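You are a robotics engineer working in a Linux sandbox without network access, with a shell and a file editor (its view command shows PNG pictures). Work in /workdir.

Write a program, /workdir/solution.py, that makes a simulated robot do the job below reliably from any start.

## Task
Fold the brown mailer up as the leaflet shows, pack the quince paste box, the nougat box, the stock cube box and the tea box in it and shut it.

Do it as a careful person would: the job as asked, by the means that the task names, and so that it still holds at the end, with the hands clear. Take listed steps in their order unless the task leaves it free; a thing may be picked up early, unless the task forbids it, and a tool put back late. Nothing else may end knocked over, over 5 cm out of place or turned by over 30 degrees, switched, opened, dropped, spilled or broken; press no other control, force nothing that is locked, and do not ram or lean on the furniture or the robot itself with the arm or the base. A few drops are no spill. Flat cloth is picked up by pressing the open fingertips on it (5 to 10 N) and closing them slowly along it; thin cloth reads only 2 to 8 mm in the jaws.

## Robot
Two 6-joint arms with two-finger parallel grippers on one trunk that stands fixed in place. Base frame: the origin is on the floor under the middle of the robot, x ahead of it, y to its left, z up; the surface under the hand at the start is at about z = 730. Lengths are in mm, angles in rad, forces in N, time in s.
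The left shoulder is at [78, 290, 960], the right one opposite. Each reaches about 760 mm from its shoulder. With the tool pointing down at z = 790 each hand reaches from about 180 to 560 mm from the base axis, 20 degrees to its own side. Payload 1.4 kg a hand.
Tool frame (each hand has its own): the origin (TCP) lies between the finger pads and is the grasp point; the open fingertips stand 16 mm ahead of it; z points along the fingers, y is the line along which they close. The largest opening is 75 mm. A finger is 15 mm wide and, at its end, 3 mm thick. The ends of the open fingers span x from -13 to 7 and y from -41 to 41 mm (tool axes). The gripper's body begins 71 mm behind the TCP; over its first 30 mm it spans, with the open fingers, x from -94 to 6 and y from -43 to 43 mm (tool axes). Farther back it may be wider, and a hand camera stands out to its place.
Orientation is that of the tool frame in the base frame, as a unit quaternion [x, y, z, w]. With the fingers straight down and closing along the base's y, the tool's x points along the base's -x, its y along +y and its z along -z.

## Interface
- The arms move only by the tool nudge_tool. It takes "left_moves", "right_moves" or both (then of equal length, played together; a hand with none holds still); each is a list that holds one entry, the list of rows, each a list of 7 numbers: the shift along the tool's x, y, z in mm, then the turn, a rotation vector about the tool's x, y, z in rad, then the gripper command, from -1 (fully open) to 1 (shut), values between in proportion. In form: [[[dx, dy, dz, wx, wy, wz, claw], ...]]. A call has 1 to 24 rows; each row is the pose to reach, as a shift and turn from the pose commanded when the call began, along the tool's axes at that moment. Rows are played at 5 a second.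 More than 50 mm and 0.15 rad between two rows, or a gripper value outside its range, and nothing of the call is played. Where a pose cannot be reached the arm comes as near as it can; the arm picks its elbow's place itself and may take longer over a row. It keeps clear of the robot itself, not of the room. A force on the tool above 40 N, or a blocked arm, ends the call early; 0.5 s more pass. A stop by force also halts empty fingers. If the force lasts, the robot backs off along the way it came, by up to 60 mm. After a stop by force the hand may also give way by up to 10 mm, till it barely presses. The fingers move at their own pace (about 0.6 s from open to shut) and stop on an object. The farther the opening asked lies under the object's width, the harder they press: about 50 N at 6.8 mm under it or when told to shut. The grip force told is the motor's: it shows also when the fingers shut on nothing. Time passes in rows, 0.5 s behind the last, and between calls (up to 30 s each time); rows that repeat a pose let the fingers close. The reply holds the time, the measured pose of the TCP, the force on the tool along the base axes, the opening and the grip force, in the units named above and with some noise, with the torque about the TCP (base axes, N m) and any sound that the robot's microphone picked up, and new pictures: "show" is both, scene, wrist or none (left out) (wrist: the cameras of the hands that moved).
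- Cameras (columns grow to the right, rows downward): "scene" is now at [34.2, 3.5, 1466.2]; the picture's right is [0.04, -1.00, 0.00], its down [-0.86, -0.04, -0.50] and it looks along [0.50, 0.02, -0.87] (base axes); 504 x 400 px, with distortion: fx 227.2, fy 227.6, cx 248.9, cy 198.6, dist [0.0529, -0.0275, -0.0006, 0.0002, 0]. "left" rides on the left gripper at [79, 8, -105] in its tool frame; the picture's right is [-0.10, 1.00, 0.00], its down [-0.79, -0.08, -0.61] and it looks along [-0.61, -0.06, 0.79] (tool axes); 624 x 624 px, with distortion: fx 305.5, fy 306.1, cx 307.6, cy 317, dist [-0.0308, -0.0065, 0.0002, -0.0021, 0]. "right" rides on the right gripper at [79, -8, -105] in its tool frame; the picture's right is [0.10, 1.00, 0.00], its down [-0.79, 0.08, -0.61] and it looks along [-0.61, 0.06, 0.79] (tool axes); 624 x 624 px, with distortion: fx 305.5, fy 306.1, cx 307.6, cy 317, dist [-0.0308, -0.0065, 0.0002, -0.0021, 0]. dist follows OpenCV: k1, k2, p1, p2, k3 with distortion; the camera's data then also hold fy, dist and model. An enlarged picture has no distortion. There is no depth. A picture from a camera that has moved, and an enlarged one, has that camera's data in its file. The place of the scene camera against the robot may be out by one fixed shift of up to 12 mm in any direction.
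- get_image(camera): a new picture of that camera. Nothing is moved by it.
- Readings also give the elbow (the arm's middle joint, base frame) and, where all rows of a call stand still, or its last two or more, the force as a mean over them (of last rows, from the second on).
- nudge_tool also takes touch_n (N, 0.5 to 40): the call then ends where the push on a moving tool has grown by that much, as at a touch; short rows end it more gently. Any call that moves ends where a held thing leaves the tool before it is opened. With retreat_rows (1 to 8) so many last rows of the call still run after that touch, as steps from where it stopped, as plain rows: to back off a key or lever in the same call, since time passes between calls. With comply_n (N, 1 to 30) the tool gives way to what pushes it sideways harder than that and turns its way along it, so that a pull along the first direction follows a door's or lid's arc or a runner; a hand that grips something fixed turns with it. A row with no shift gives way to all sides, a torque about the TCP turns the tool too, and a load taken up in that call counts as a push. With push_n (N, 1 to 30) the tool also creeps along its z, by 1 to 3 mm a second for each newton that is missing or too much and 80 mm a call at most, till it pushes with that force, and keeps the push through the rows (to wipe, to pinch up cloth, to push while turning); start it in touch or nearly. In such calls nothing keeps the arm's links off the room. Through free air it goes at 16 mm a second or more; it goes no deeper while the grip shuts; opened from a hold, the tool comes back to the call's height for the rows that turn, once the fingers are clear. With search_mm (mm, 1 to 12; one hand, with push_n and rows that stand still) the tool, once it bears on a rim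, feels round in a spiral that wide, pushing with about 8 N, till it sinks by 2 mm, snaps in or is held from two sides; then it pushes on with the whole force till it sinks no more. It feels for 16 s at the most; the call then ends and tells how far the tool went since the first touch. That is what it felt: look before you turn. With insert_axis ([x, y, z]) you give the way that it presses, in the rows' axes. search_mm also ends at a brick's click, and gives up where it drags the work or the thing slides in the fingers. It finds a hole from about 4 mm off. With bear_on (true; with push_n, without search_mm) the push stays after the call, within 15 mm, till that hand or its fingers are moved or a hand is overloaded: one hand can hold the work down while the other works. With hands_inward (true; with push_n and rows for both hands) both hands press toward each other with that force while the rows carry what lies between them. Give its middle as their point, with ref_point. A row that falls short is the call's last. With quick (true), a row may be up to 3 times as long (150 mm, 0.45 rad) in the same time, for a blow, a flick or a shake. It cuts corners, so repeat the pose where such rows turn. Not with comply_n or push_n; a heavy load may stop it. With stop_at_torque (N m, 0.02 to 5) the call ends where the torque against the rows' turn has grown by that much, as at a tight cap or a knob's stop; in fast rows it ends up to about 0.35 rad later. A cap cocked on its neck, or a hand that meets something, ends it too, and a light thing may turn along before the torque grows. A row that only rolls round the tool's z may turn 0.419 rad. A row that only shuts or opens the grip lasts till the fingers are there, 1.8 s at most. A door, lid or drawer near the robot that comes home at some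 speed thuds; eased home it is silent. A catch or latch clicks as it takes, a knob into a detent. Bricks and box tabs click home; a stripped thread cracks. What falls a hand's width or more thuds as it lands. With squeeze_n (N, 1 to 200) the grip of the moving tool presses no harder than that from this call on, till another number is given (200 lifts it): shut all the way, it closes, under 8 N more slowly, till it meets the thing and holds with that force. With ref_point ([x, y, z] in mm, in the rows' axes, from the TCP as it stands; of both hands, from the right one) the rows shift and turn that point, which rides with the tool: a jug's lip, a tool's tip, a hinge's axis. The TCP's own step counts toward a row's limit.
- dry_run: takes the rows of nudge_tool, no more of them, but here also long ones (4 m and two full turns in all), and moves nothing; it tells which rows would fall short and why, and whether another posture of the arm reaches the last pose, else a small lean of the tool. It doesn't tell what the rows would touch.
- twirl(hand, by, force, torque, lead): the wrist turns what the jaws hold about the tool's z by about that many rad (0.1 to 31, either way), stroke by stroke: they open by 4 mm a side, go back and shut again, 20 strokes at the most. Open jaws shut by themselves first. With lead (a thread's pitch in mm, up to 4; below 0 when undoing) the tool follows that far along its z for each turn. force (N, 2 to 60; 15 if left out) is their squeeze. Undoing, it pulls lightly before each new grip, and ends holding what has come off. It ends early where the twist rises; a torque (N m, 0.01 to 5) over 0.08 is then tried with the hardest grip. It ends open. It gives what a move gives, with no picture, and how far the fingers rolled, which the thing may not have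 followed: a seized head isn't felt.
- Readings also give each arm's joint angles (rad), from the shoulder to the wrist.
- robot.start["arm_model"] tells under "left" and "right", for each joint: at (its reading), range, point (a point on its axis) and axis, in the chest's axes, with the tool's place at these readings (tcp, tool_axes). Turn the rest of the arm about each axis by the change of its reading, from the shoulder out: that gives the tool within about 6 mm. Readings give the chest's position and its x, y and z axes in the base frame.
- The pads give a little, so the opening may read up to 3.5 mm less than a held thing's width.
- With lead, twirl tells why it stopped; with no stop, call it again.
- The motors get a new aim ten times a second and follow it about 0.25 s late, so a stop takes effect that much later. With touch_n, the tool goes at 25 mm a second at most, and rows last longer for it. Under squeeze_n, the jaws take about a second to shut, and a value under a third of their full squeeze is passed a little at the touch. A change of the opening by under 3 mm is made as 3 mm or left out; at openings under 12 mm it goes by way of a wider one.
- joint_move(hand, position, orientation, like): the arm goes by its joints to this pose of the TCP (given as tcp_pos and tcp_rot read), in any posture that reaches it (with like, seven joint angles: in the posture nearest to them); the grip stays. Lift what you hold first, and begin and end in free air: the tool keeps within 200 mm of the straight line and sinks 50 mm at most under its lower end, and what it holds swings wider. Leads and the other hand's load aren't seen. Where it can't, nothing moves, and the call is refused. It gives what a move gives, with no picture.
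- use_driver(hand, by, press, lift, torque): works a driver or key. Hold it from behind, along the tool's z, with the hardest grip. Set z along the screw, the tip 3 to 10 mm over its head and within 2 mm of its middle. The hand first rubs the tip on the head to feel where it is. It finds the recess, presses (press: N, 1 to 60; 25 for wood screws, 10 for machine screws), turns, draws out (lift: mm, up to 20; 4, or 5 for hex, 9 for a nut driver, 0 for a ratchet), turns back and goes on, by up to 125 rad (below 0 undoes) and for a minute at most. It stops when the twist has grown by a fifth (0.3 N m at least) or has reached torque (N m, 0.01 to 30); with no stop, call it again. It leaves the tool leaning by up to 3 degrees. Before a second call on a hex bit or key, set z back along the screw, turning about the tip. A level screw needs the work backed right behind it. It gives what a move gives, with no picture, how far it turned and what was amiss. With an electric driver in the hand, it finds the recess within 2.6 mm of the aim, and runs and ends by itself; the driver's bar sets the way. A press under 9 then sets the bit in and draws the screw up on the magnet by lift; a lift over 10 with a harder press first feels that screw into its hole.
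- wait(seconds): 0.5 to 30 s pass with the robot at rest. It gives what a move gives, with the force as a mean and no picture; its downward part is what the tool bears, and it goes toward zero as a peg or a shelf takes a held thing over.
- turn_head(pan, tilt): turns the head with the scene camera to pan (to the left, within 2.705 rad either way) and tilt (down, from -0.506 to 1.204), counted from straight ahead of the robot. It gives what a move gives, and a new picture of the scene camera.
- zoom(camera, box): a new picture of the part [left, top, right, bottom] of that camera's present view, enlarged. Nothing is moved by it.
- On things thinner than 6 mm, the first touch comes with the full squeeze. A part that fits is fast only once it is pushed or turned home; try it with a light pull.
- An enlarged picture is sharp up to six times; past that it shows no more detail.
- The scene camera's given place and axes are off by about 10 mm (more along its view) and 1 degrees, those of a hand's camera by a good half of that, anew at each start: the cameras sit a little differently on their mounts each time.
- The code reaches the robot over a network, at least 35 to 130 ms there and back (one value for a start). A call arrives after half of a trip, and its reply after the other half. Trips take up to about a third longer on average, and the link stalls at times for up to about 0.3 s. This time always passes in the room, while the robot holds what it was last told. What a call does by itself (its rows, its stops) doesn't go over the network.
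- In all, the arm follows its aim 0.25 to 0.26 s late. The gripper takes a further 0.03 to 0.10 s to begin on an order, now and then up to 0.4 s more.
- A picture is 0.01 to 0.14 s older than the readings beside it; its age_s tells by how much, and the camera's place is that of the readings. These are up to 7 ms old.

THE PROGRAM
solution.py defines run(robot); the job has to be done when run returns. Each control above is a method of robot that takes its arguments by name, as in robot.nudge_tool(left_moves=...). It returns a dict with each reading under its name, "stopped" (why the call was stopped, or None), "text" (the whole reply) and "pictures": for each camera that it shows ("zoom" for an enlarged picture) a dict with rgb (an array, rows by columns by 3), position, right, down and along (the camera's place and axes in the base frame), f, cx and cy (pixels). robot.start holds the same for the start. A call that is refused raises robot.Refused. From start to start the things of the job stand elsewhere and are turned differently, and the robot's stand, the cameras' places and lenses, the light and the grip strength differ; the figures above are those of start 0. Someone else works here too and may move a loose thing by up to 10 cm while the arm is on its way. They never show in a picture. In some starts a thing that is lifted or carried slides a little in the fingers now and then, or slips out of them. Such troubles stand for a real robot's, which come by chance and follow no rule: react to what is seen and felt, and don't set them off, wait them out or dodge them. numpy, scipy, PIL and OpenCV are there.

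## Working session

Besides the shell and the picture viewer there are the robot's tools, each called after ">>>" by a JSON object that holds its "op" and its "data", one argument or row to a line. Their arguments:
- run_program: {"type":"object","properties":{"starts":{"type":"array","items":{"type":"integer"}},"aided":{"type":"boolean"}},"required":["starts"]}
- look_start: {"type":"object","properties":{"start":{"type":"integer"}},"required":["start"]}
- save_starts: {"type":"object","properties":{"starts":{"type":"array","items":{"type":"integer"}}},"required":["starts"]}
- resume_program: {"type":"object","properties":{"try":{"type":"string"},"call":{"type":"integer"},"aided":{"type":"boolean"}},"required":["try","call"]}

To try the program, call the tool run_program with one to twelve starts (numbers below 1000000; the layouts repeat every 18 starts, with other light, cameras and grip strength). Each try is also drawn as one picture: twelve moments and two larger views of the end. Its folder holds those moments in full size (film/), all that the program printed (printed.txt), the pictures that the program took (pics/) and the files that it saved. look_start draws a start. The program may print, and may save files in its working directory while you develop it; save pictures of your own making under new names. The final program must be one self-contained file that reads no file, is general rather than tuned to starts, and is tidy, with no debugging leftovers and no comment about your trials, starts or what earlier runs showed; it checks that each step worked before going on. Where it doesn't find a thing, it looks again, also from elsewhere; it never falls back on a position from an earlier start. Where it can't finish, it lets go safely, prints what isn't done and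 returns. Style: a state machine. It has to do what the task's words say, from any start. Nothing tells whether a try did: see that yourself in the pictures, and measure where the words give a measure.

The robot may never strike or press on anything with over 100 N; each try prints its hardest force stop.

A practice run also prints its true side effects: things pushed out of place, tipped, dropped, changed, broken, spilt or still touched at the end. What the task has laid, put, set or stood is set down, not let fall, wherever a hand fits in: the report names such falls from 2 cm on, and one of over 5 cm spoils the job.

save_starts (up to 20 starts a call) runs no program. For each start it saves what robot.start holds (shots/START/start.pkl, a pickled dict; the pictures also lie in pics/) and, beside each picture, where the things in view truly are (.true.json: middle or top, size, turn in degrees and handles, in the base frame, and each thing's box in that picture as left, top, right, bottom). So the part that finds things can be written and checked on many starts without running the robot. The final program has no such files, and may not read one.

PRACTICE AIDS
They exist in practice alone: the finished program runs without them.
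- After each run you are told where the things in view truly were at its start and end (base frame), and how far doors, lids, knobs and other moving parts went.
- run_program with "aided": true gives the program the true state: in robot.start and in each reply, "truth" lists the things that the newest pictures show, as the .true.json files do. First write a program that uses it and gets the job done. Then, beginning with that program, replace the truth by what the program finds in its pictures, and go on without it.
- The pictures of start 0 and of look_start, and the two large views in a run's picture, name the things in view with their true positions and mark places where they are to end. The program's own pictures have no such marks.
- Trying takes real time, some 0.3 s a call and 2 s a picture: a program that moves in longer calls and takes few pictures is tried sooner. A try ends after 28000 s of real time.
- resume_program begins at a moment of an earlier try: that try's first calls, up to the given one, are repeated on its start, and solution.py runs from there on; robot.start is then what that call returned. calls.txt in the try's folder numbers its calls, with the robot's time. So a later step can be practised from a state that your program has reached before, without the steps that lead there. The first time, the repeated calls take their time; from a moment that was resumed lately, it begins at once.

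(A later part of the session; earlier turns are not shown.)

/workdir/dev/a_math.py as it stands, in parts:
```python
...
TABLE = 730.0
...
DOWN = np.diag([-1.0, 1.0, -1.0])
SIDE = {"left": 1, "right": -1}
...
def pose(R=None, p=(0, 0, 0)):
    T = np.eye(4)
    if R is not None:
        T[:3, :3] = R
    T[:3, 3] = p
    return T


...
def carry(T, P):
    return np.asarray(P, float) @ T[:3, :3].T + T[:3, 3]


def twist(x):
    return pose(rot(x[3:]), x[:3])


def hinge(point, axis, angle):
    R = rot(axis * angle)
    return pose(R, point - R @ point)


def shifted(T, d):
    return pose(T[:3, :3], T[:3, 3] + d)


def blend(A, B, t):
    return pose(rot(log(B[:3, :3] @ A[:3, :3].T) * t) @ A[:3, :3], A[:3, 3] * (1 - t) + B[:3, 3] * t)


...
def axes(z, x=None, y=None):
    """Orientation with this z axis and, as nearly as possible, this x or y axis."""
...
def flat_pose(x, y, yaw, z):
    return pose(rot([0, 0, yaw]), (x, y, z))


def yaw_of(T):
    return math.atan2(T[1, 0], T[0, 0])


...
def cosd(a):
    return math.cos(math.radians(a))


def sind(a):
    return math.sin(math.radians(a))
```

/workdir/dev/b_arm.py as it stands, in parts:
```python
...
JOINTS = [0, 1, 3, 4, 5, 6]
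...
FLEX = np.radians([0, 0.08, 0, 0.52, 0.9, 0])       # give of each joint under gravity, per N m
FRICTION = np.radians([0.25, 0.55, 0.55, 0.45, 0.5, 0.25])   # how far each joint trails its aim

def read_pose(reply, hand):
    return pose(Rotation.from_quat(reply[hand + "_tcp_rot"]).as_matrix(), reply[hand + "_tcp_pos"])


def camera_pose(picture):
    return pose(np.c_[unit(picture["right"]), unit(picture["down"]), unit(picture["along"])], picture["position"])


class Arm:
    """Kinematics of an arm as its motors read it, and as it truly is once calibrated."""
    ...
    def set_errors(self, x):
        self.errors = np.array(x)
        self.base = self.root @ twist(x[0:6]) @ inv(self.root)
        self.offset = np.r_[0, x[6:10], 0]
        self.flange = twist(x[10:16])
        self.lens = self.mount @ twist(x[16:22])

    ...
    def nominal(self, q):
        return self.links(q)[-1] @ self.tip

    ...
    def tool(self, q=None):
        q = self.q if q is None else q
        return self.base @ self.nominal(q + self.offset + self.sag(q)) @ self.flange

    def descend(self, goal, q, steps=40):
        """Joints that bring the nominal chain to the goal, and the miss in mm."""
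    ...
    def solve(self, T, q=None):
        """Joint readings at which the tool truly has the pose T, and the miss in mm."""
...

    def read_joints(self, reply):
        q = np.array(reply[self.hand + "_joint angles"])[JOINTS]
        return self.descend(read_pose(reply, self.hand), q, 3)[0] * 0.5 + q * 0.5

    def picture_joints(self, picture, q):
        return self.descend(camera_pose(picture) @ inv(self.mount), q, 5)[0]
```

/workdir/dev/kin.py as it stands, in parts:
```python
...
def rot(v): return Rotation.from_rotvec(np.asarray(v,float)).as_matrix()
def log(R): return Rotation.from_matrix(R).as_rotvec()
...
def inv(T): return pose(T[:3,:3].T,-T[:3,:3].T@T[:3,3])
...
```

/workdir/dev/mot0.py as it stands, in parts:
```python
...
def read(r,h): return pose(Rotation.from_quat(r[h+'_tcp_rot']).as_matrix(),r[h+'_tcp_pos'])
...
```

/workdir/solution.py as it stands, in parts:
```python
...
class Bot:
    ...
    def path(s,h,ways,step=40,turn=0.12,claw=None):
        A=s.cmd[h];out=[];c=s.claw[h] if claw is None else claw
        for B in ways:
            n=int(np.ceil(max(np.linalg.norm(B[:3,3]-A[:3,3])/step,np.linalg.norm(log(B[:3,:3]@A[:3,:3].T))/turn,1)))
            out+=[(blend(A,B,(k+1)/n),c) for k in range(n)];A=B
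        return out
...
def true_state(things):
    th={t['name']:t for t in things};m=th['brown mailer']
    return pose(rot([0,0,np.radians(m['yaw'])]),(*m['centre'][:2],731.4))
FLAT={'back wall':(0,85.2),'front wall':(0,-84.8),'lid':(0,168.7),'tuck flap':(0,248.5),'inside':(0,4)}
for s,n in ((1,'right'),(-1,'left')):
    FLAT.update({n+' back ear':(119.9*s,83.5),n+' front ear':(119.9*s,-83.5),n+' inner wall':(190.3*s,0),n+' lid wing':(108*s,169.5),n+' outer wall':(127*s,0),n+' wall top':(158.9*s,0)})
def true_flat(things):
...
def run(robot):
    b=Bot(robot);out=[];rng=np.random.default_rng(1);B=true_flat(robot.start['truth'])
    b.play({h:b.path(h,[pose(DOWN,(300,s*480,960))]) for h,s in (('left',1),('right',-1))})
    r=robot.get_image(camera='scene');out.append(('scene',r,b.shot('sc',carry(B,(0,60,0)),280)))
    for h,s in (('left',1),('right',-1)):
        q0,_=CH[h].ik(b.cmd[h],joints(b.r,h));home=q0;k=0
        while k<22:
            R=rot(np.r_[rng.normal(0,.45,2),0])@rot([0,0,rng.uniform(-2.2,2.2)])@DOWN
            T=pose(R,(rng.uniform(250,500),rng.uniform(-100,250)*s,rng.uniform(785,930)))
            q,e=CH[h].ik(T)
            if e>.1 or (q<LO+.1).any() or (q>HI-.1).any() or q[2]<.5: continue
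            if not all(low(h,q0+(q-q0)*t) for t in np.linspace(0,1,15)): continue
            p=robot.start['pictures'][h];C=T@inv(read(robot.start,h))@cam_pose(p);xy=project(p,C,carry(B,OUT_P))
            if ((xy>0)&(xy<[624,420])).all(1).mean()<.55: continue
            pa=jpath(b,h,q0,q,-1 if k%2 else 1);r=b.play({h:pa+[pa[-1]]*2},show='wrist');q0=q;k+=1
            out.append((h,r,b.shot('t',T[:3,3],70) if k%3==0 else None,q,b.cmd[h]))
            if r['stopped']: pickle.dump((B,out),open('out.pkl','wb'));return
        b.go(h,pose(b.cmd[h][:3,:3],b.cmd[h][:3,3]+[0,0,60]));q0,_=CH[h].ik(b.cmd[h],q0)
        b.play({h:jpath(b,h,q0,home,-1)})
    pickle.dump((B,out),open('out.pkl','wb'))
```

View /tmp/a.png

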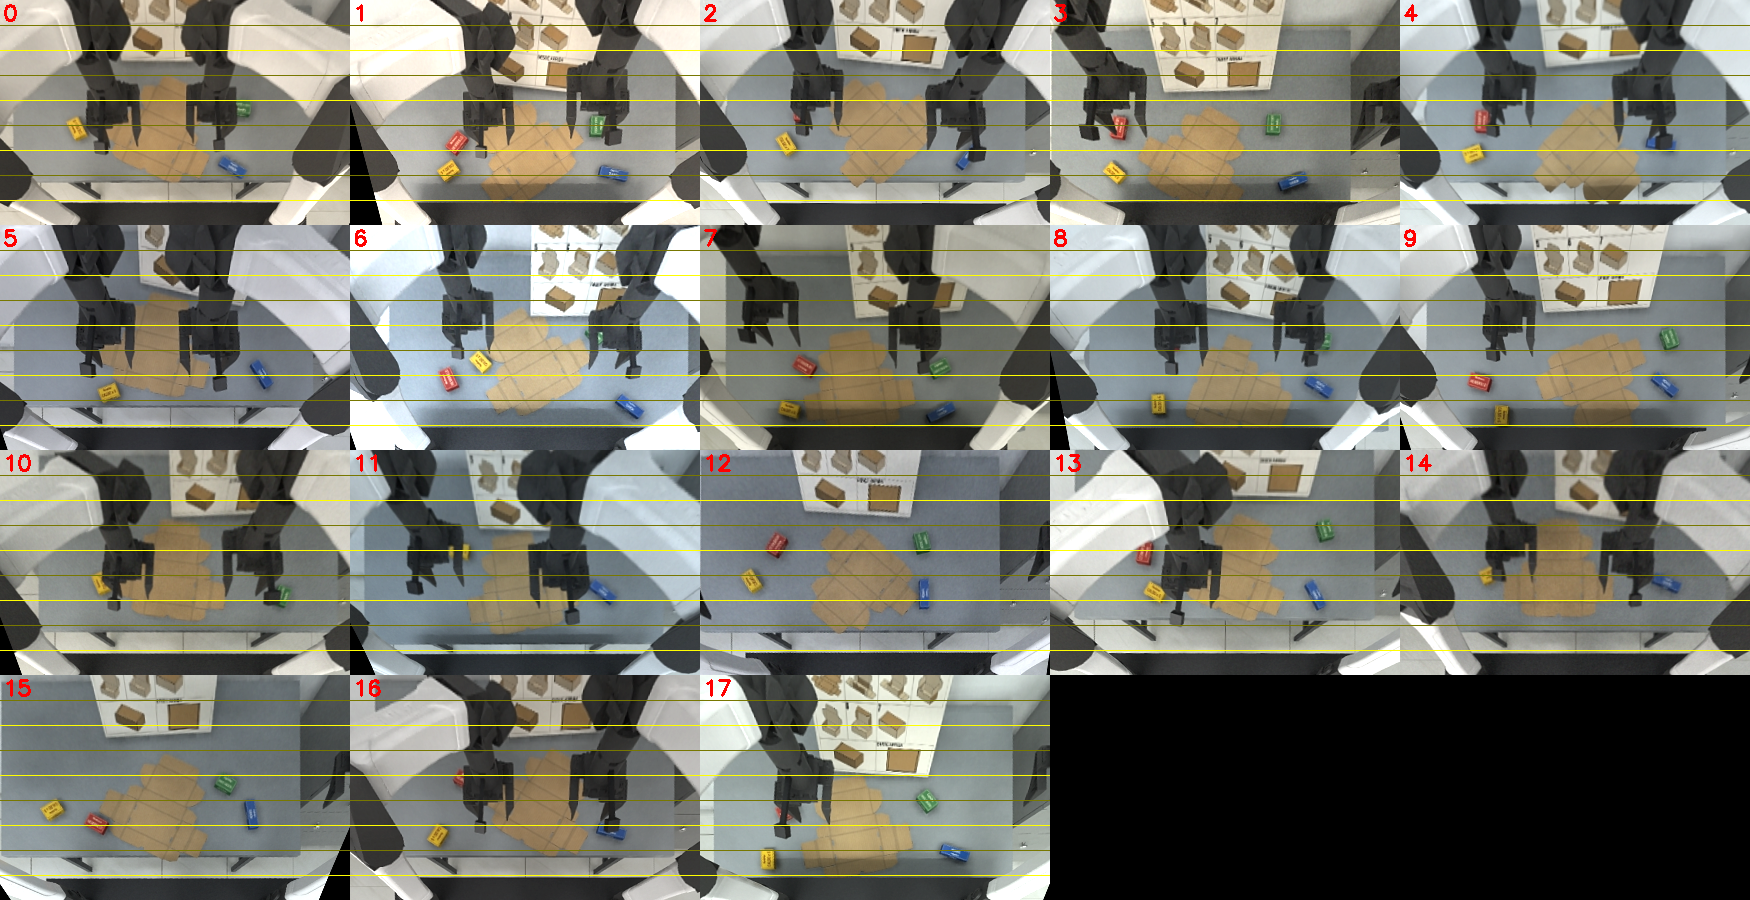

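```bash
cd /workdir/dev; python3 - <<'E'
s=open('b_arm.py').read()
i=s.index('    def read_joints')
s=s[:i]+'''    def read_joints(self, reply):
        """The joints in a reply, refined by the more finely given poses of the tool and its camera."""
        q = np.array(reply[self.hand + "_joint angles"])[JOINTS]
        T = self.nominal(q)
        T[:3, 3] = reply[self.hand + "_tcp_pos"]
        picture = reply.get("pictures", {}).get(self.hand)
        if picture:
            T[:3, :3] = camera_pose(picture)[:3, :3] @ self.mount[:3, :3].T
        return self.descend(T, q, 3)[0]

'''
s=s.replace("FRICTION = np.radians([0.25, 0.55, 0.55, 0.45, 0.5, 0.25])","FRICTION = np.radians([0.18, 0.55, 0.42, 0.32, 0.42, 0.3])")
open('b_arm.py','w').write(s)
E
cat > c_rig.py <<'E'

# ---------------------------------------------------------------- both arms

class Trouble(Exception):
    """A step did not go as planned."""


class Track:
    """A motion of one hand under construction: rows of joint readings and finger openings."""

    def __init__(self, arm):
        self.arm, self.rows = arm, []
        self.q, self.opening = arm.q, arm.opening

    def add(self, q, opening=None):
        self.q, self.opening = q, self.opening if opening is None else opening
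        self.rows.append((self.q, self.opening))
        return self

    def hold(self, rows=1, opening=None):
        for _ in range(rows):
            self.add(self.q, opening)
        return self

    def line(self, *poses, step=30.0, turn=0.11, opening=None):
        """Straight lines through the poses; the opening changes evenly along the last one."""
        for k, B in enumerate(poses):
            A, first = self.arm.tool(self.q), self.opening
            last = first if opening is None or k < len(poses) - 1 else opening
            distance, angle = gap(A, B)
            n = max(1, math.ceil(max(distance / step, angle / turn) - 1e-3))
            for i in range(1, n + 1):
                q, miss = self.arm.solve(blend(A, B, i / n), self.q)
                if miss > 3:
                    raise Trouble(f"the {self.arm.hand} hand cannot reach {B[:3, 3].round()}")
                self.add(q, first + (last - first) * i / n)
        return self

    def swing(self, goal, opening=None):
        """A move joint by joint to a pose or to joint readings."""
        if np.shape(goal) == (4, 4):
            T = goal
            goal, miss = self.arm.solve(T)
            if miss > 3:
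                raise Trouble(f"the {self.arm.hand} hand cannot reach {T[:3, 3].round()}")
        first = self.q
        tools = [self.arm.nominal(first + (goal - first) * t) for t in np.linspace(0, 1, 9)]
        pace = max(max(d / 38, a / 0.115) for d, a in (gap(A, B) for A, B in zip(tools, tools[1:])))
        n = max(1, math.ceil(8 * max(pace, np.abs(goal - first).max() / 8 / 0.2)))
        for i in range(1, n + 1):
            self.add(first + (goal - first) * i / n, opening)
        return self


class Rig:
    """Sends tracks to the robot, making up for joint friction, and takes pictures."""

    def __init__(self, robot):
        self.robot, self.reply = robot, robot.start
        self.arms = {hand: Arm(hand, robot.start) for hand in SIDE}
        self.scene = {k: v for k, v in robot.start["pictures"]["scene"].items() if k != "rgb"}
        self.size = robot.start["pictures"]["scene"]["rgb"].shape[1::-1]
        self.eye = camera_pose(self.scene)

    def track(self, hand):
        return Track(self.arms[hand])

    def play(self, *tracks, **options):
        """Plays the tracks together; raises Trouble where a call is stopped or falls short."""
        tracks = [t for t in tracks if t.rows]
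        length = max((len(t.rows) for t in tracks), default=0)
        for first in range(0, length, 24):
            last = min(first + 24, length)
            moves = {t.arm.hand + "_moves": [self.rows(t, first, last)] for t in tracks}
            extra = options if last == length else {k: v for k, v in options.items() if k != "show"}
            self.reply = self.robot.nudge_tool(**moves, **extra)
            if self.reply["stopped"] or "out of reach" in self.reply["text"]:
                for arm in self.arms.values():
                    self.take_over(arm)
                short = [line for line in self.reply["text"].split("\n") if "out of reach" in line]
                raise Trouble(f"a move was cut short: {self.reply['stopped'] or short[0]}")
        return self.reply

    @staticmethod
    def rows(track, first, last):
        arm, rows = track.arm, []
        back = inv(arm.aim)
        for i in range(first, last):
            q, arm.opening = track.rows[min(i, len(track.rows) - 1)]
            arm.lead = np.clip(arm.lead + (q - arm.q) / (0.5 * FRICTION), -1, 1)
            arm.q, arm.aim = q, shifted(arm.nominal(q + FRICTION * arm.lead), arm.bias)
            D = back @ arm.aim
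            rows.append([*D[:3, 3].tolist(), *log(D[:3, :3]).tolist(), 1 - arm.opening / 37.5])
        return rows

    def take_over(self, arm):
        """Goes on from where the arm reads to be."""
        arm.q, arm.aim = arm.read_joints(self.reply), read_pose(self.reply, arm.hand)
        arm.lead, arm.bias = np.zeros(6), np.zeros(3)

    def where(self, hand):
        """The true pose of the tool by the last readings."""
        arm = self.arms[hand]
        return arm.tool(arm.read_joints(self.reply))

    def lag(self, hand):
        """How far the tool is from where it is wanted."""
        return self.where(hand)[:3, 3] - self.arms[hand].tool()[:3, 3]

    def look(self, points, margin=20.0):
        """An enlarged scene picture that holds these points."""
        corners = np.concatenate([np.reshape(points, (-1, 3)) + d for d in np.r_[np.eye(3), -np.eye(3)] * margin])
        xy = project(self.scene, self.eye, corners)
        size = np.array(self.size, float)
        half = size / 2 * np.clip((np.ptp(xy, axis=0) / size).max(), 1 / 6, 1)
        middle = np.clip((xy.min(0) + xy.max(0)) / 2, half, size - half)
        box = np.r_[middle - half, middle + half].round().astype(int).tolist()
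        self.reply = self.robot.zoom(camera="scene", box=box)
        return View(self.reply["pictures"]["zoom"], self.eye)

    def hand_view(self, hand):
        """The picture of that hand's camera in the last reply."""
        arm = self.arms[hand]
        view = View(self.reply["pictures"][hand], self.where(hand) @ arm.lens)
        view.joints = arm.read_joints(self.reply)
        return view

E
cat > d_view.py <<'E'

# ---------------------------------------------------------------- pictures

TINTS = {"card": (0.20, 0.305), "quince paste box": (0.54, 0.13), "nougat box": (-0.16, -0.25),
         "stock cube box": (0.25, 1.0), "tea box": (-0.26, 0.32)}   # log red/green, log green/blue against the table


def project(lens, camera, P):
    X = (np.asarray(P, float) - camera[:3, 3]) @ camera[:3, :3]
    z = np.maximum(X[..., 2], 5)
    x, y = X[..., 0] / z, X[..., 1] / z
    if lens.get("dist") is not None:
        k1, k2, p1, p2, k3 = lens["dist"]
        r = np.minimum(x * x + y * y, 2.5)
        g = 1 + r * (k1 + r * (k2 + r * k3))
        x, y = x * g + 2 * p1 * x * y + p2 * (r + 2 * x * x), y * g + p1 * (r + 2 * y * y) + 2 * p2 * x * y
    return np.stack([x * lens["f"] + lens["cx"], y * lens.get("fy", lens["f"]) + lens["cy"]], -1)


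def sample(image, xy):
    return map_coordinates(image, [xy[..., 1], xy[..., 0]], order=1, mode="nearest")


class View:
    """A picture with the true pose of its camera."""

    def __init__(self, picture, camera):
        self.lens = {k: picture[k] for k in ("f", "fy", "cx", "cy", "dist") if k in picture}
        self.rgb, self.camera = picture["rgb"], camera
        self.height, self.width = self.rgb.shape[:2]
        smooth = cv2.GaussianBlur(self.rgb.astype("f4"), (0, 0), 0.7)
        self.grey, self.warmth = smooth.mean(2), smooth[..., 0] - smooth[..., 2]
        logs = np.log(smooth + 4)
        self.chroma = logs[..., :2] - logs[..., 1:]
        self.white = None

    def project(self, P, camera=None):
        return project(self.lens, self.camera if camera is None else camera, P)

    def inside(self, xy, border=3):
        x, y = xy[..., 0], xy[..., 1]
        return (x > border) & (x < self.width - 1 - border) & (y > border) & (y < self.height - 1 - border)

    def balance(self):
        """The tint of the table: that of the commonest colourless, not too dark pixels."""
        if self.white is None:
            chroma = self.chroma[::3, ::3][self.grey[::3, ::3] > 0.6 * np.median(self.grey)]
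            chroma = chroma[chroma.sum(1) < np.percentile(chroma.sum(1), 8) + 0.25]
            self.white = np.median(chroma, 0)
        return self.white

    def likeness(self, tint):
        """Per pixel, 1 for this tint and 0 for colourless or other tints."""
        tint, chroma = np.array(tint, "f4"), self.chroma - self.balance()
        size = np.linalg.norm(tint)
        along = chroma @ tint / size ** 2
        across = np.abs(chroma[..., 0] * tint[1] - chroma[..., 1] * tint[0]) / size
        return (np.clip((along - 0.35) / 0.3, 0, 1) * np.clip((2.1 - along) / 0.3, 0, 1)
                * np.clip((0.10 + 0.12 * size - across) / 0.05, 0, 1)).astype("f4")

    def from_above(self, image, x, y, z):
        """The image laid on a level plane; rows follow x and columns y."""
        X, Y = np.meshgrid(x, y, indexing="ij")
        xy = self.project(np.stack([X, Y, np.full(X.shape, z)], -1)).astype("f4")
        return cv2.remap(image, xy[..., 0], xy[..., 1], cv2.INTER_LINEAR)

E
cat > e_blank.py <<'E'

# ---------------------------------------------------------------- the mailer

HALF = 1.4                                          # half the thickness of the card


def mirror(points, u=1, v=1):
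    return [(a * u, b * v) for a, b in points]


def make_panels():
    """name: (parent, point on the crease, crease axis, outline), with u to the right and v toward the lid."""
    ear = [(95, 59.5), (143.5, 59.5), (147.2, 63.2), (147.2, 95.2), (122.3, 109.3), (95, 110.8)]
    wing = [(87.5, 116.5), (95.5, 117.8), (103.3, 121.5), (109.8, 126.8), (119.5, 137.4), (127.5, 149),
            (135.2, 163.6), (135.2, 200.5), (87.5, 216.8)]
    tuck = [(82.5, 223.3), (82.5, 253), (81.2, 260.5), (75.2, 269), (68.4, 273), (60, 274.6)]
    front = [(95, -56.5), (95, -112.9), (10.8, -112.9), (8.8, -106.8), (4, -102.5)]
    outer = [(98.2, 56.5), (104, 57.9), (155.4, 57.9)]
    top = [(155.4, 53.6), (162.2, 53.6)]
    inner = [(162.2, 53.6), (217, 50.6), (217, 40.3), (219.9, 38), (219.9, 20.5), (217, 18.3)]
    panels = {
        "base": (None, None, None, [(-98.2, -56.5), (98.2, -56.5), (98.2, 56.5), (-98.2, 56.5)]),
        "front": ("base", (0, -56.5), (-1, 0), front + mirror(front, -1)[::-1]),
        "back": ("base", (0, 56.5), (1, 0), [(-95, 56.5), (95, 56.5), (95, 113.8), (-95, 113.8)]),
        "lid": ("back", (0, 113.8), (1, 0), [(-87.5, 113.8), (87.5, 113.8), (87.5, 223.3), (-87.5, 223.3)]),
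        "tuck": ("lid", (0, 223.3), (1, 0), tuck + mirror(tuck, -1)[::-1])}
    for hand, side in SIDE.items():
        s = -side
        panels[hand + " front ear"] = ("front", (95 * s, 0), (0, -s), mirror(ear, s, -1))
        panels[hand + " back ear"] = ("back", (95 * s, 0), (0, -s), mirror(ear, s))
        panels[hand + " wing"] = ("lid", (87.1 * s, 0), (0, -s), mirror(wing, s))
        parent = "base"
        for name, half in ((" outer", outer), (" top", top), (" inner", inner)):
            panels[hand + name] = (parent, (half[0][0] * s, 0), (0, -s), mirror(half, s) + mirror(half, s, -1)[::-1])
            parent = hand + name
    return panels


PANELS = make_panels()


def panel_poses(base, angles):
    """For each panel, the transform from the flat blank to the room; angles in degrees."""
    poses = {"base": base}
    for name, (parent, point, axis, _) in PANELS.items():
        if parent:
            fold = hinge(np.r_[point, 0.0], np.r_[axis, 0.0], math.radians(angles.get(name, 0)))
            poses[name] = poses[parent] @ fold
    return poses


def blank_mask(points_per_mm, centre, size, yaw=0.0):
    """The flat blank turned by yaw about a point of it that lies mid-picture; rows follow x."""
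    mask = np.zeros((size, size), "u1")
    for _, _, _, outline in PANELS.values():
        xy = (np.array(outline) - centre) @ rot([0, 0, yaw])[:2, :2].T * points_per_mm + size // 2
        cv2.fillPoly(mask, [xy[:, ::-1].round().astype("i4")], 1)
    return mask


def make_rim():
    """Points on the flat blank's rim, with their outward directions."""
    mask, points, normals = blank_mask(4, (0, 0), 2400), [], []
    for _, _, _, outline in PANELS.values():
        for a, b in zip(np.array(outline, float), np.roll(outline, -1, 0)):
            length = np.linalg.norm(b - a)
            if length < 5:
                continue
            t, count = (b - a) / length, int(length / 4)
            for n in (np.array([t[1], -t[0]]), np.array([-t[1], t[0]])):
                for f in (np.arange(count) + 0.5) / count:
                    p = a + t * (1.5 + f * (length - 3))
                    card = [mask[tuple(((p + n * d) * 4 + 1200).astype(int))] for d in (-1, 1, 2, 4, 6, 8)]
                    if card[0] and not any(card[1:]):
                        points.append([*p, HALF])
                        normals.append([*n, 0])
    return np.array(points), np.array(normals)


RIM, RIM_OUT = make_rim()
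BLANK_MIDDLE = np.array([0.0, 60.0])


def find_rim(view, camera, base, reach):
    """Where the flat blank's rim shows within reach pixels of its expected place."""
    P, N = carry(base, RIM), RIM_OUT @ base[:3, :3].T
    at = view.project(P, camera)
    t = view.project(P + np.cross(N, UP), camera) - at
    n = np.c_[t[:, 1], -t[:, 0]] / (np.linalg.norm(t, axis=1)[:, None] + 1e-9)
    n *= np.sign(((view.project(P + N, camera) - at) * n).sum(1))[:, None]
    s = np.arange(-reach - 3, reach + 3.01, 0.5)
    profile = sample(view.warmth, at[:, None] + s[None, :, None] * n[:, None])
    fall, s = profile[:, :-4] - profile[:, 4:], s[2:-2]
    k = np.argmax((fall * (1 - 0.3 * (s / (reach + 2)) ** 2))[:, 4:-4], 1) + 4
    i, around = np.arange(len(at)), np.arange(-4, 5)
    weight = np.clip(fall[i[:, None], k[:, None] + around] - 0.4 * fall[i, k][:, None], 1e-6, None)
    edge = at + (s[k] + (weight * around * 0.5).sum(1) / weight.sum(1))[:, None] * n
    card, beside = sample(view.grey, edge - 3 * n), sample(view.grey, edge + 3 * n)
    good = view.inside(edge) & (fall[i, k] > 0.1 * card + 3) & (beside > 0.55 * card)
    good &= (P - camera[:3, 3]) @ camera[:3, 2] > 20
    return RIM[good], edge[good], n[good]


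def rim_misses(view, camera, base, rim):
    points, edge, n = rim
    return ((view.project(carry(base, points), camera) - edge) * n).sum(1)


def fit_rim(view, model, spread, reaches):
    """Fits model(x) -> (camera, base) to the rim; x is expected within spread of zero. Gives x and the rim found."""
    x = np.zeros(len(spread))
    for reach in reaches:
        rim = find_rim(view, *model(x), reach)
        if len(rim[0]) < 25:
            return x, tuple(part[:0] for part in rim)
        x = least_squares(lambda x: np.r_[rim_misses(view, *model(x), rim), x / spread * reach / 8], x,
                          loss="cauchy", f_scale=reach / 6, x_scale=spread).x
    good = np.abs(rim_misses(view, *model(x), rim)) < 1
    return x, tuple(part[good] for part in rim)


def spot_blank(view):
    """The rough pose of the flat blank, searched for over the whole table, and how well it matches."""
    x, y = np.arange(-200, 1100, 5.0), np.arange(-900, 900, 5.0)
    card = view.from_above(view.likeness(TINTS["card"]), x, y, TABLE + 2 * HALF)
    best = (-1e9,)
    for yaw in np.radians(np.arange(0, 360, 4)):
        mask = blank_mask(0.2, BLANK_MIDDLE, 111, yaw)
        pattern = (2.0 * mask - cv2.dilate(mask, np.ones((11, 11), "u1"))).astype("f4")
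        _, score, _, (j, i) = cv2.minMaxLoc(cv2.matchTemplate(card, pattern, cv2.TM_CCORR))
        best = max(best, (score / mask.sum(), x[i + 55], y[j + 55], yaw))
    return flat_pose(*best[1:], TABLE + HALF) @ pose(None, (*-BLANK_MIDDLE, 0)), best[0]


def moved(base, x):
    return base @ flat_pose(*x, 0)


def fit_blank(view, base, reaches=(14, 8, 4, 3)):
    """The exact pose of the flat blank near this one, and the share of its rim that was seen there."""
    x, rim = fit_rim(view, lambda x: (view.camera, moved(base, x)), np.array([30, 30, 0.2]), reaches)
    return moved(base, x), len(rim[0]) / len(RIM)

E
cat > f_cal.py <<'E'

# ---------------------------------------------------------------- calibration on the flat blank

ERROR_SPREAD = np.r_[15, 15, 8, np.radians([0.7, 1.2, 1.2]), np.radians([1.5, 1.5, 3, 1.5]),
                     5, 5, 5, np.radians([2, 2, 2]), 4, 4, 4, np.radians([0.5, 0.5, 0.5])]
OPEN_TIPS = np.array([[5.0, -38.8, 16.0], [5.0, 38.8, 16.0]])


def settle_eye(view, base):
    """The scene camera's pose and the blank's that agree with the picture and with the table's height."""
    spread = np.r_[8, 8, 14, np.radians([0.8, 0.8, 0.8]), 60, 60, 0.5]
    x, rim = fit_rim(view, lambda x: (view.camera @ twist(x[:6]), moved(base, x[6:])), spread, (16, 10, 6, 4, 3, 3))
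    return view.camera @ twist(x[:6]), moved(base, x[6:]), len(rim[0]) / len(RIM)


def find_tips(arm, views):
    """The pixels of the two open fingertips, which stay dark in all of a hand's pictures."""
    brightest = np.max([v.grey for v in views], 0)
    tips = []
    for guess in project(views[0].lens, arm.mount, OPEN_TIPS):
        x, y = (guess - 25).round().astype(int)
        window = cv2.resize(brightest[y:y + 50, x:x + 50], None, fx=4, fy=4, interpolation=cv2.INTER_CUBIC)
        dark = np.percentile(window, 5)
        _, labels, stats, _ = cv2.connectedComponentsWithStats((window < dark + 0.35 * (np.median(window) - dark)).astype("u1"))
        rows, columns = np.nonzero(labels == 1 + np.argmax(stats[1:, cv2.CC_STAT_AREA]))
        top = rows < rows.min() + 8
        tips.append(np.array([x, y]) + (np.array([columns[top].mean(), rows.min()]) + 0.5) / 4 - 0.5)
    return np.array(tips)


def calibrate(arm, views):
    """Fits the arm's errors to hand pictures of the flat blank; each view has its joints and the blank's pose."""
    tips, used = find_tips(arm, views), []

    def misses(x):
        arm.set_errors(x)
        parts = [rim_misses(v, arm.tool(v.joints) @ arm.lens, v.base, v.rim) * 6 / math.sqrt(len(v.rim[0])) for v in used]
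        tip_miss = project(views[0].lens, arm.lens, OPEN_TIPS) - tips
        return np.concatenate([*parts, tip_miss.ravel() * 3, x / ERROR_SPREAD])

    spread = np.r_[15, 15, 15, 0.06, 0.06, 0.06]
    for _ in range(2):
        for view in views:
            if view in used:
                continue
            camera = arm.tool(view.joints) @ arm.lens
            reaches = (20, 12, 8, 4, 3) if len(used) > 1 else (50, 35, 25, 15, 8, 4, 3)
            view.rim = fit_rim(view, lambda x: (camera @ twist(x), view.base), spread, reaches)[1]
            if len(view.rim[0]) > 90:
                used.append(view)
                arm.set_errors(least_squares(misses, arm.errors, x_scale=ERROR_SPREAD, max_nfev=6).x)
    worst = max((np.std(rim_misses(v, arm.tool(v.joints) @ arm.lens, v.base, v.rim)) for v in used), default=9)
    return len(used), worst

E
cat > /tmp/t8.py <<'E'
for f in ['a_math','b_arm','c_rig','d_view','e_blank','f_cal']: exec(open(f'/workdir/dev/{f}.py').read())
import pickle,time
np.set_printoptions(precision=2,suppress=True,linewidth=170)
for s in (11,14,10):
    st=pickle.load(open(f'/workdir/shots/{s}/start.pkl','rb'))
    B,out=pickle.load(open(f'/workdir/runs/005_start{s}/out.pkl','rb'))
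    t=time.time();p=out[0][1]['pictures']['scene'];v=View(p,camera_pose(p));b0,sc=spot_blank(v);p=out[0][2]['pictures']['zoom'];eye,b1,sh=settle_eye(View(p,camera_pose(p)),b0)
    print(s,sc,sh,(inv(B)@b1)[:3,3],np.degrees(yaw_of(inv(B)@b1)),(eye-camera_pose(p))[:3,3],time.time()-t)
    for h in SIDE:
        a=Arm(h,st);V=[]
        for o in out:
            if o[0]==h:
                v=View(o[1]['pictures'][h],None);v.joints=a.read_joints(o[1]);v.base=b1;v.open=o[1][h+'_gripper_width']>70;v.z=o[2];V.append(v)
        t=time.time();O=[v for v in V if v.open];r=calibrate(a,O[:7]);t=time.time()-t
        ref=[a.tool(v.joints) for v in V];e=a.errors
        print(h,r,round(t,1),'base',e[:3],np.degrees(e[3:6]),'off',np.degrees(e[6:10]),'fl',e[10:13],np.degrees(e[13:16]),'cam',e[16:19],np.degrees(e[19:]))
        ft=find_tips(a,O);find0=find_tips;find_tips=lambda *x:ft;r=calibrate(a,V);find_tips=find0
        print('   all',r,np.array([gap(a.tool(v.joints),T)[0] for v,T in zip(V,ref)]).round(1))
        ims=[]
        for v in V:
            if v.z and len(ims)<6:
                w=View(v.z['pictures']['zoom'],eye);im=cv2.convertScaleAbs(w.rgb,alpha=2);T=a.tool(v.joints);g=37.5 if v.open else 0
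                for sg in (1,-1):
                    P=carry(T,[(6,sg*g,-50),(6,sg*g,16),(-6,sg*g,16),(-42,sg*g,-28)]);cv2.polylines(im,[(w.project(P)*8).astype('i4')],False,(0,255,255),1,cv2.LINE_AA,3)
                c=w.project(T[:3,3]).astype(int);ims.append(cv2.getRectSubPix(im,(300,200),(float(c[0]),float(c[1]))))
        globals().setdefault('rows',[]).append(np.hstack(ims))
cv2.imwrite('/tmp/a.png',np.vstack(rows[:4])[...,::-1])
E
python3 /tmp/t8.py
```

```text
11 0.956149776550999 0.9596774193548387 [-0.82  3.22  0.  ] -0.4460277793285858 [ 10.62  -1.01 -17.  ] 0.19452309608459473
left (7, np.float64(0.7527308395919401)) 0.8 base [14.54  2.69 -0.91] [-0.07 -0.84 -0.22] off [-0.47  0.88  1.03 -0.58] fl [ 0.64  0.88 -0.99] [-0.09  0.17  0.5 ] cam [ 5.63  2.94 -2.68] [-0.12  0.27 -0.45]
   all (22, np.float64(1.764119997084236)) [0.4 0.7 0.4 0.5 0.6 0.6 0.9 0.4 0.3 0.8 0.5 0.6 0.8 0.4 0.6 0.4 0.5 0.4 0.5 0.6 0.7 0.6]
right (7, np.float64(0.920906958558349)) 1.0 base [ 6.37  4.88 -1.91] [-0.05 -0.7  -0.71] off [-0.68  0.51  0.97 -1.27] fl [ 0.62 -2.63 -1.55] [-0.44 -0.32 -3.16] cam [-4.63  3.06 11.28] [-0.21 -0.17  0.43]
   all (22, np.float64(1.322331262774651)) [0.8 0.8 1.  1.1 0.8 0.6 1.3 1.  1.  0.7 1.4 0.7 0.8 0.9 1.1 0.7 0.7 0.4 0.9 1.  0.7 1.2]
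14 0.9322882444543734 1.0 [ 0.62 -2.59  0.  ] -0.16184817080716526 [-1.67  0.12  4.76] 0.16698813438415527
left (7, np.float64(0.8108787030486668)) 0.9 base [26.31 -1.7  -5.49] [-0.15 -0.85 -0.35] off [-0.7   0.93  5.83  0.78] fl [ 0.   -0.27 -0.38] [-0.06  0.91 -0.5 ] cam [-0.36 -0.14 -4.1 ] [ 0.08 -0.02  0.1 ]
   all (22, np.float64(1.434689380557587)) [0.9 0.9 1.1 1.2 0.8 1.8 0.7 1.  1.1 0.4 0.8 1.2 0.5 1.3 0.8 0.6 1.3 1.3 1.2 1.1 1.4 1.2]
right (7, np.float64(0.5111055671433514)) 0.8 base [-1.48 -1.21 -0.44] [-0.03 -1.2  -0.76] off [-0.65  1.02 -0.53 -1.01] fl [0.34 3.29 0.65] [0.03 0.2  3.32] cam [-2.51  2.86 -6.57] [-0.06 -0.2  -0.03]
   all (22, np.float64(1.2572724485074436)) [0.7 0.5 0.8 1.  1.5 1.3 0.5 0.7 1.5 1.2 1.1 0.3 0.8 0.7 1.5 0.8 0.9 1.3 1.6 1.2 0.5 1.1]
10 0.9647275514240506 0.9946236559139785 [-6.49 -8.52  0.  ] 0.821684667277426 [ 3.05 -0.26 -6.96] 0.16518020629882812
left (7, np.float64(0.837347244223751)) 0.8 base [-1.92 -0.22  2.33] [-0.09 -1.54  1.06] off [ 0.24  1.74 -0.66 -0.92] fl [ 1.31  2.58 -1.19] [-0.06  0.16  2.79] cam [ 0.19 -0.72 13.51] [-0.02 -0.06  0.04]
   all (22, np.float64(1.411447403664529)) [1.8 1.1 1.9 1.2 1.1 0.8 2.2 0.5 1.8 1.1 1.2 1.2 1.8 0.9 1.1 1.2 1.4 1.6 1.8 0.6 1.7 1. ]
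right (7, np.float64(0.7432027830978152)) 0.9 base [13.6   3.84 -1.84] [-0.09 -0.75  0.46] off [-0.76  1.19  2.8  -0.77] fl [ 0.48 -0.42 -0.13] [ 0.19  0.43 -1.33] cam [-0.27  1.84 12.65] [-0.11 -0.05  0.39]
   all (18, np.float64(0.9685453981712994)) [0.7 0.6 0.5 1.2 0.6 0.4 0.9 0.7 0.6 0.6 0.7 1.  0.3 0.5 0.5 0.8 0.8 0.7 0.6 1.2 1.  1. ]
```

View /tmp/a.png

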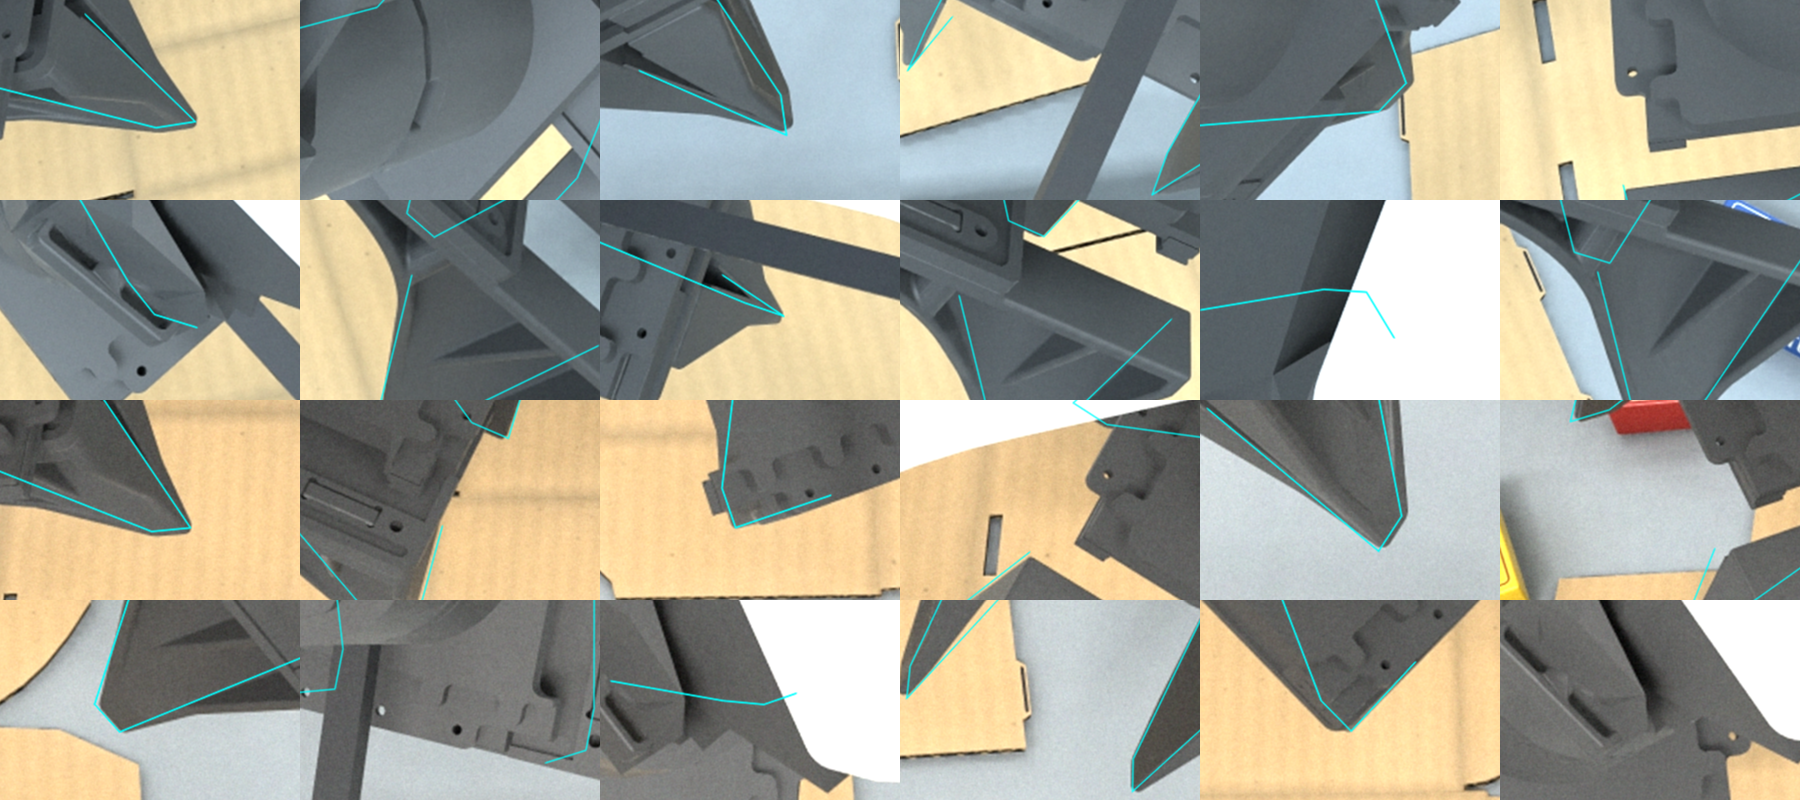

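```bash
cd /workdir/dev; sed -i 's/5, 5, 5, np.radians(\[2, 2, 2\]), 4, 4, 4, np.radians(\[0.5, 0.5, 0.5\])\]/2, 2, 2, np.radians([0.7, 0.7, 2.5]), 5, 5, 9, np.radians([0.5, 0.5, 0.5])]/' f_cal.py
cat > z_dev.py <<'E'

# ================================================================ development harness
import pickle, time, os
from PIL import Image
np.set_printoptions(precision=1, suppress=True, linewidth=190)
SHORT = {'front wall':'front','back wall':'back','lid':'lid','tuck flap':'tuck'}
for _h in SIDE:
    SHORT.update({_h+' outer wall':_h+' outer',_h+' wall top':_h+' top',_h+' inner wall':_h+' inner',_h+' lid wing':_h+' wing',_h+' front ear':_h+' front ear',_h+' back ear':_h+' back ear'})
def abbr(n): return n.replace('left ','L').replace('right ','R').replace('front ear','fe').replace('back ear','be')
class Counted:
    def __init__(s, robot, n=0):
        s.r = robot; s.n = n; s.start = robot.start; s.Refused = robot.Refused; s.ang = {}; s.truth = {}
    def __getattr__(s, name):
        f = getattr(s.r, name)
        def g(**k):
            s.n += 1
            r = f(**k)
            ex = [l for l in r['text'].split('\n') if not l.startswith(('left_','right_','time','chest','head','left joints','right joints')) and l.strip() and name!='dry_run']
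            if ex and name not in ('zoom','get_image'): print('   <%d>'%s.n, ' | '.join(ex)[:300])
            return r
        return g
def truth(reply):
    th = {t['name']: t for t in reply.get('truth', [])}
    return th, {SHORT[n[13:]]: t['now'] for n, t in th.items() if 'now' in t}
def say(rig, tag=''):
    th, ang = truth(rig.reply); m = th.get('brown mailer', {})
    print(f'[{rig.robot.n}] {tag}', m.get('centre'), m.get('yaw'), m.get('tilt'), ' '.join(f'{abbr(n)}={a:.0f}' for n, a in sorted(ang.items()) if abs(a) > .6))
def sketch(view, im, base=None, ang={}, col=(0,255,255)):
    for n, T in panel_poses(base, ang).items():
        P = np.array(PANELS[n][3], float); P = np.c_[P, np.zeros(len(P))]
        cv2.polylines(im, [np.round(view.project(carry(T, P)) * 8).astype('i4')], True, col, 1, cv2.LINE_AA, 3)
SHOTS = []
def keep(im, tag):
    im = (255 * (im / 255.) ** .75).astype('u1'); cv2.putText(im, tag, (4, 16), 0, .55, (255, 255, 0), 2); SHOTS.append(cv2.resize(im, (int(400*im.shape[1]/im.shape[0]),400), interpolation=cv2.INTER_AREA))
def snap(rig, tag, P, margin=120):
    v = rig.look(np.array(P, float), margin); keep(v.rgb, f'{rig.robot.n} {tag}'); say(rig, tag); return v
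def wsnap(rig, hand, tag):
    rig.reply = rig.robot.get_image(camera=hand); keep(rig.reply['pictures'][hand]['rgb'][60:460,60:564], f'{rig.robot.n} {tag} {hand}'); say(rig, tag)
def sheets(per=12, cols=4):
    for k in range(0, len(SHOTS), per):
        S = [cv2.resize(s, (440, 350), interpolation=cv2.INTER_AREA) for s in SHOTS[k:k + per]]; S += [S[0] * 0] * (-len(S) % cols)
        Image.fromarray(np.vstack([np.hstack(S[i:i + cols]) for i in range(0, len(S), cols)])).save(f'sheet{k // per}.png')
def checkpoint(job, name):
    r = job.rig.robot; job.rig.robot = None; rep = job.rig.reply
    job.rig.reply = {k: v for k, v in rep.items() if k != 'pictures'}
    def plain(o): return dict(o.__dict__)
    st = dict(job=dict(plain(job), rig=None), rig=dict(plain(job.rig), arms=None), arms={h: plain(a) for h, a in job.rig.arms.items()}, n=r.n)
    pickle.dump(st, open(f'ck_{name}.pkl', 'wb')); job.rig.robot = r; job.rig.reply = rep; print(f'CHECKPOINT {name} call {r.n} t={rep["time"]}')
def restore(cls, robot, path):
    st = pickle.load(open(path, 'rb'))
    def mk(c, d): o = c.__new__(c); o.__dict__.update(d); return o
    job = mk(cls, st['job']); job.rig = mk(Rig, st['rig']); job.rig.arms = {h: mk(Arm, d) for h, d in st['arms'].items()}
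    job.rig.robot = Counted(robot, st['n']); return job
E
cat > g_job0.py <<'E'

def tilted(azimuth, tilt, roll=0.0):
    """Tool leaning from straight down toward the azimuth (degrees), then rolled about its own z."""
    return rot(np.array([sind(azimuth), -cosd(azimuth), 0]) * math.radians(tilt)) @ DOWN @ rot([0, 0, math.radians(roll)])


class Job:
    def __init__(self, robot):
        self.rig = Rig(robot)
        self.base = None

    def park_pose(self, hand):
        return pose(DOWN, (290, 470 * SIDE[hand], 960))

    def park(self, *hands):
        self.rig.play(*[self.rig.track(h).swing(self.park_pose(h), 75) for h in hands or SIDE])

    def survey(self):
        rig = self.rig
        self.park()
        view = rig.look([(150, -650, TABLE), (150, 650, TABLE), (800, -650, TABLE), (800, 650, TABLE)])
        base, score = spot_blank(view)
        view = rig.look(carry(base, RIM), 40)
        rig.eye, self.base, share = settle_eye(view, base)
        print('blank', self.base[:3, 3], math.degrees(yaw_of(self.base)), score, share)

    def calibrate(self):
        rig = self.rig
        x, y = carry(self.base, (*BLANK_MIDDLE, 0))[:2]
        x = min(x, 440)
        for hand, s in SIDE.items():
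            views = []
            for dx, dy, z, azimuth, tilt, roll in ((-120, 60, 900, 0, 0, 0), (-30, 170, 850, 0, 0, 85), (-70, 190, 810, -90, 50, 0),
                                                   (-160, 40, 820, -20, 45, 70), (-60, -60, 830, -90, 15, -60),
                                                   (-140, 0, 820, 0, 35, -50), (-30, 60, 840, -150, 25, 10),
                                                   (-90, 20, 800, 0, 0, 20)):
                try:
                    track = rig.track(hand).swing(pose(tilted(s * azimuth, tilt, s * roll), (max(x + dx, 270), y + s * dy, z)))
                except Trouble as e:
                    print(e)
                    continue
                rig.play(track.hold(2), show="wrist")
                views.append(rig.hand_view(hand))
                views[-1].base = self.base
                keep(views[-1].rgb, hand); print(rig.lag(hand), end='')
            self.park(hand)
            print(hand, calibrate(rig.arms[hand], views), [len(v.rim[0]) for v in views])

    def at(self, u, v, w):
        return carry(self.base, (u, v, w - HALF))

    def way(self, u, v, w):
        return self.base[:3, :3] @ np.array([u, v, w], float)

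    def grip(self, R, point, place):
        """The tool pose with orientation R that puts this point of the tool at the place."""
        return pose(R, place - R @ np.array(point, float))
E
cat > x1.py <<'E'
def run(robot):
    job = Job(Counted(robot)); rig = job.rig
    try:
        job.survey(); job.calibrate(); checkpoint(job, 'cal'); sheets(16); SHOTS.clear(); os.rename('sheet0.png', 'cal.png')
        print(os.getcwd(), os.path.exists('/workdir/runs/005_start11/out.pkl'))
        at, way = job.at, job.way
        R = axes(way(0.2, 0, -1), x=way(0, -1, 0))
        pin = lambda w: job.grip(R, (0, 0, 16), at(-30, 0, w))
        rig.play(rig.track('left').swing(pin(60), 0).line(pin(12), step=15).hold(2)); print(rig.lag('left'), rig.reply['left_contact_force'])
        rig.play(rig.track('left').line(pin(-6), step=4).hold(2)); print(rig.lag('left'), rig.reply['left_contact_force'])
        a = 40; W = 24
        R = axes(way(-cosd(a), 0, -sind(a)), x=way(0, -1, 0)); low = -np.sign(R[2, 1])
        tip = lambda u, w: job.grip(R, (0, low * (W / 2 + 2.5), 16), at(u, 0, w))
        def go(tag, *P, step=3):
            rig.play(rig.track('right').line(*[tip(*p) for p in P], step=step).hold(2))
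            T = inv(job.base) @ rig.where('right'); print(tag, carry(T, (0, low * (W / 2 + 2.5), 16)) + [0, 0, HALF], rig.reply['right_contact_force'], rig.lag('left'))
            snap(rig, tag, at(200, 0, 10), 60)
        rig.play(rig.track('right').swing(tip(235, 50), W))
        go('above', (232, 8), step=12)
        go('down', (232, -3))
        go('butt', (218, -3))
        go('push', (210, -3))
        go('up4', (210, 4))
        go('up10', (209, 10))
        go('up20', (205, 20))
        go('in', (195, 25))
        go('up', (175, 55), step=6)
    finally:
        sheets()
E
cat > build.sh <<'E'
cd /workdir/dev; cat a_math.py b_arm.py c_rig.py d_view.py e_blank.py f_cal.py "$@" > ../solution.py; python3 -m py_compile ../solution.py
E
sh build.sh g_job0.py z_dev.py x1.py
```

```text
(no output)
```

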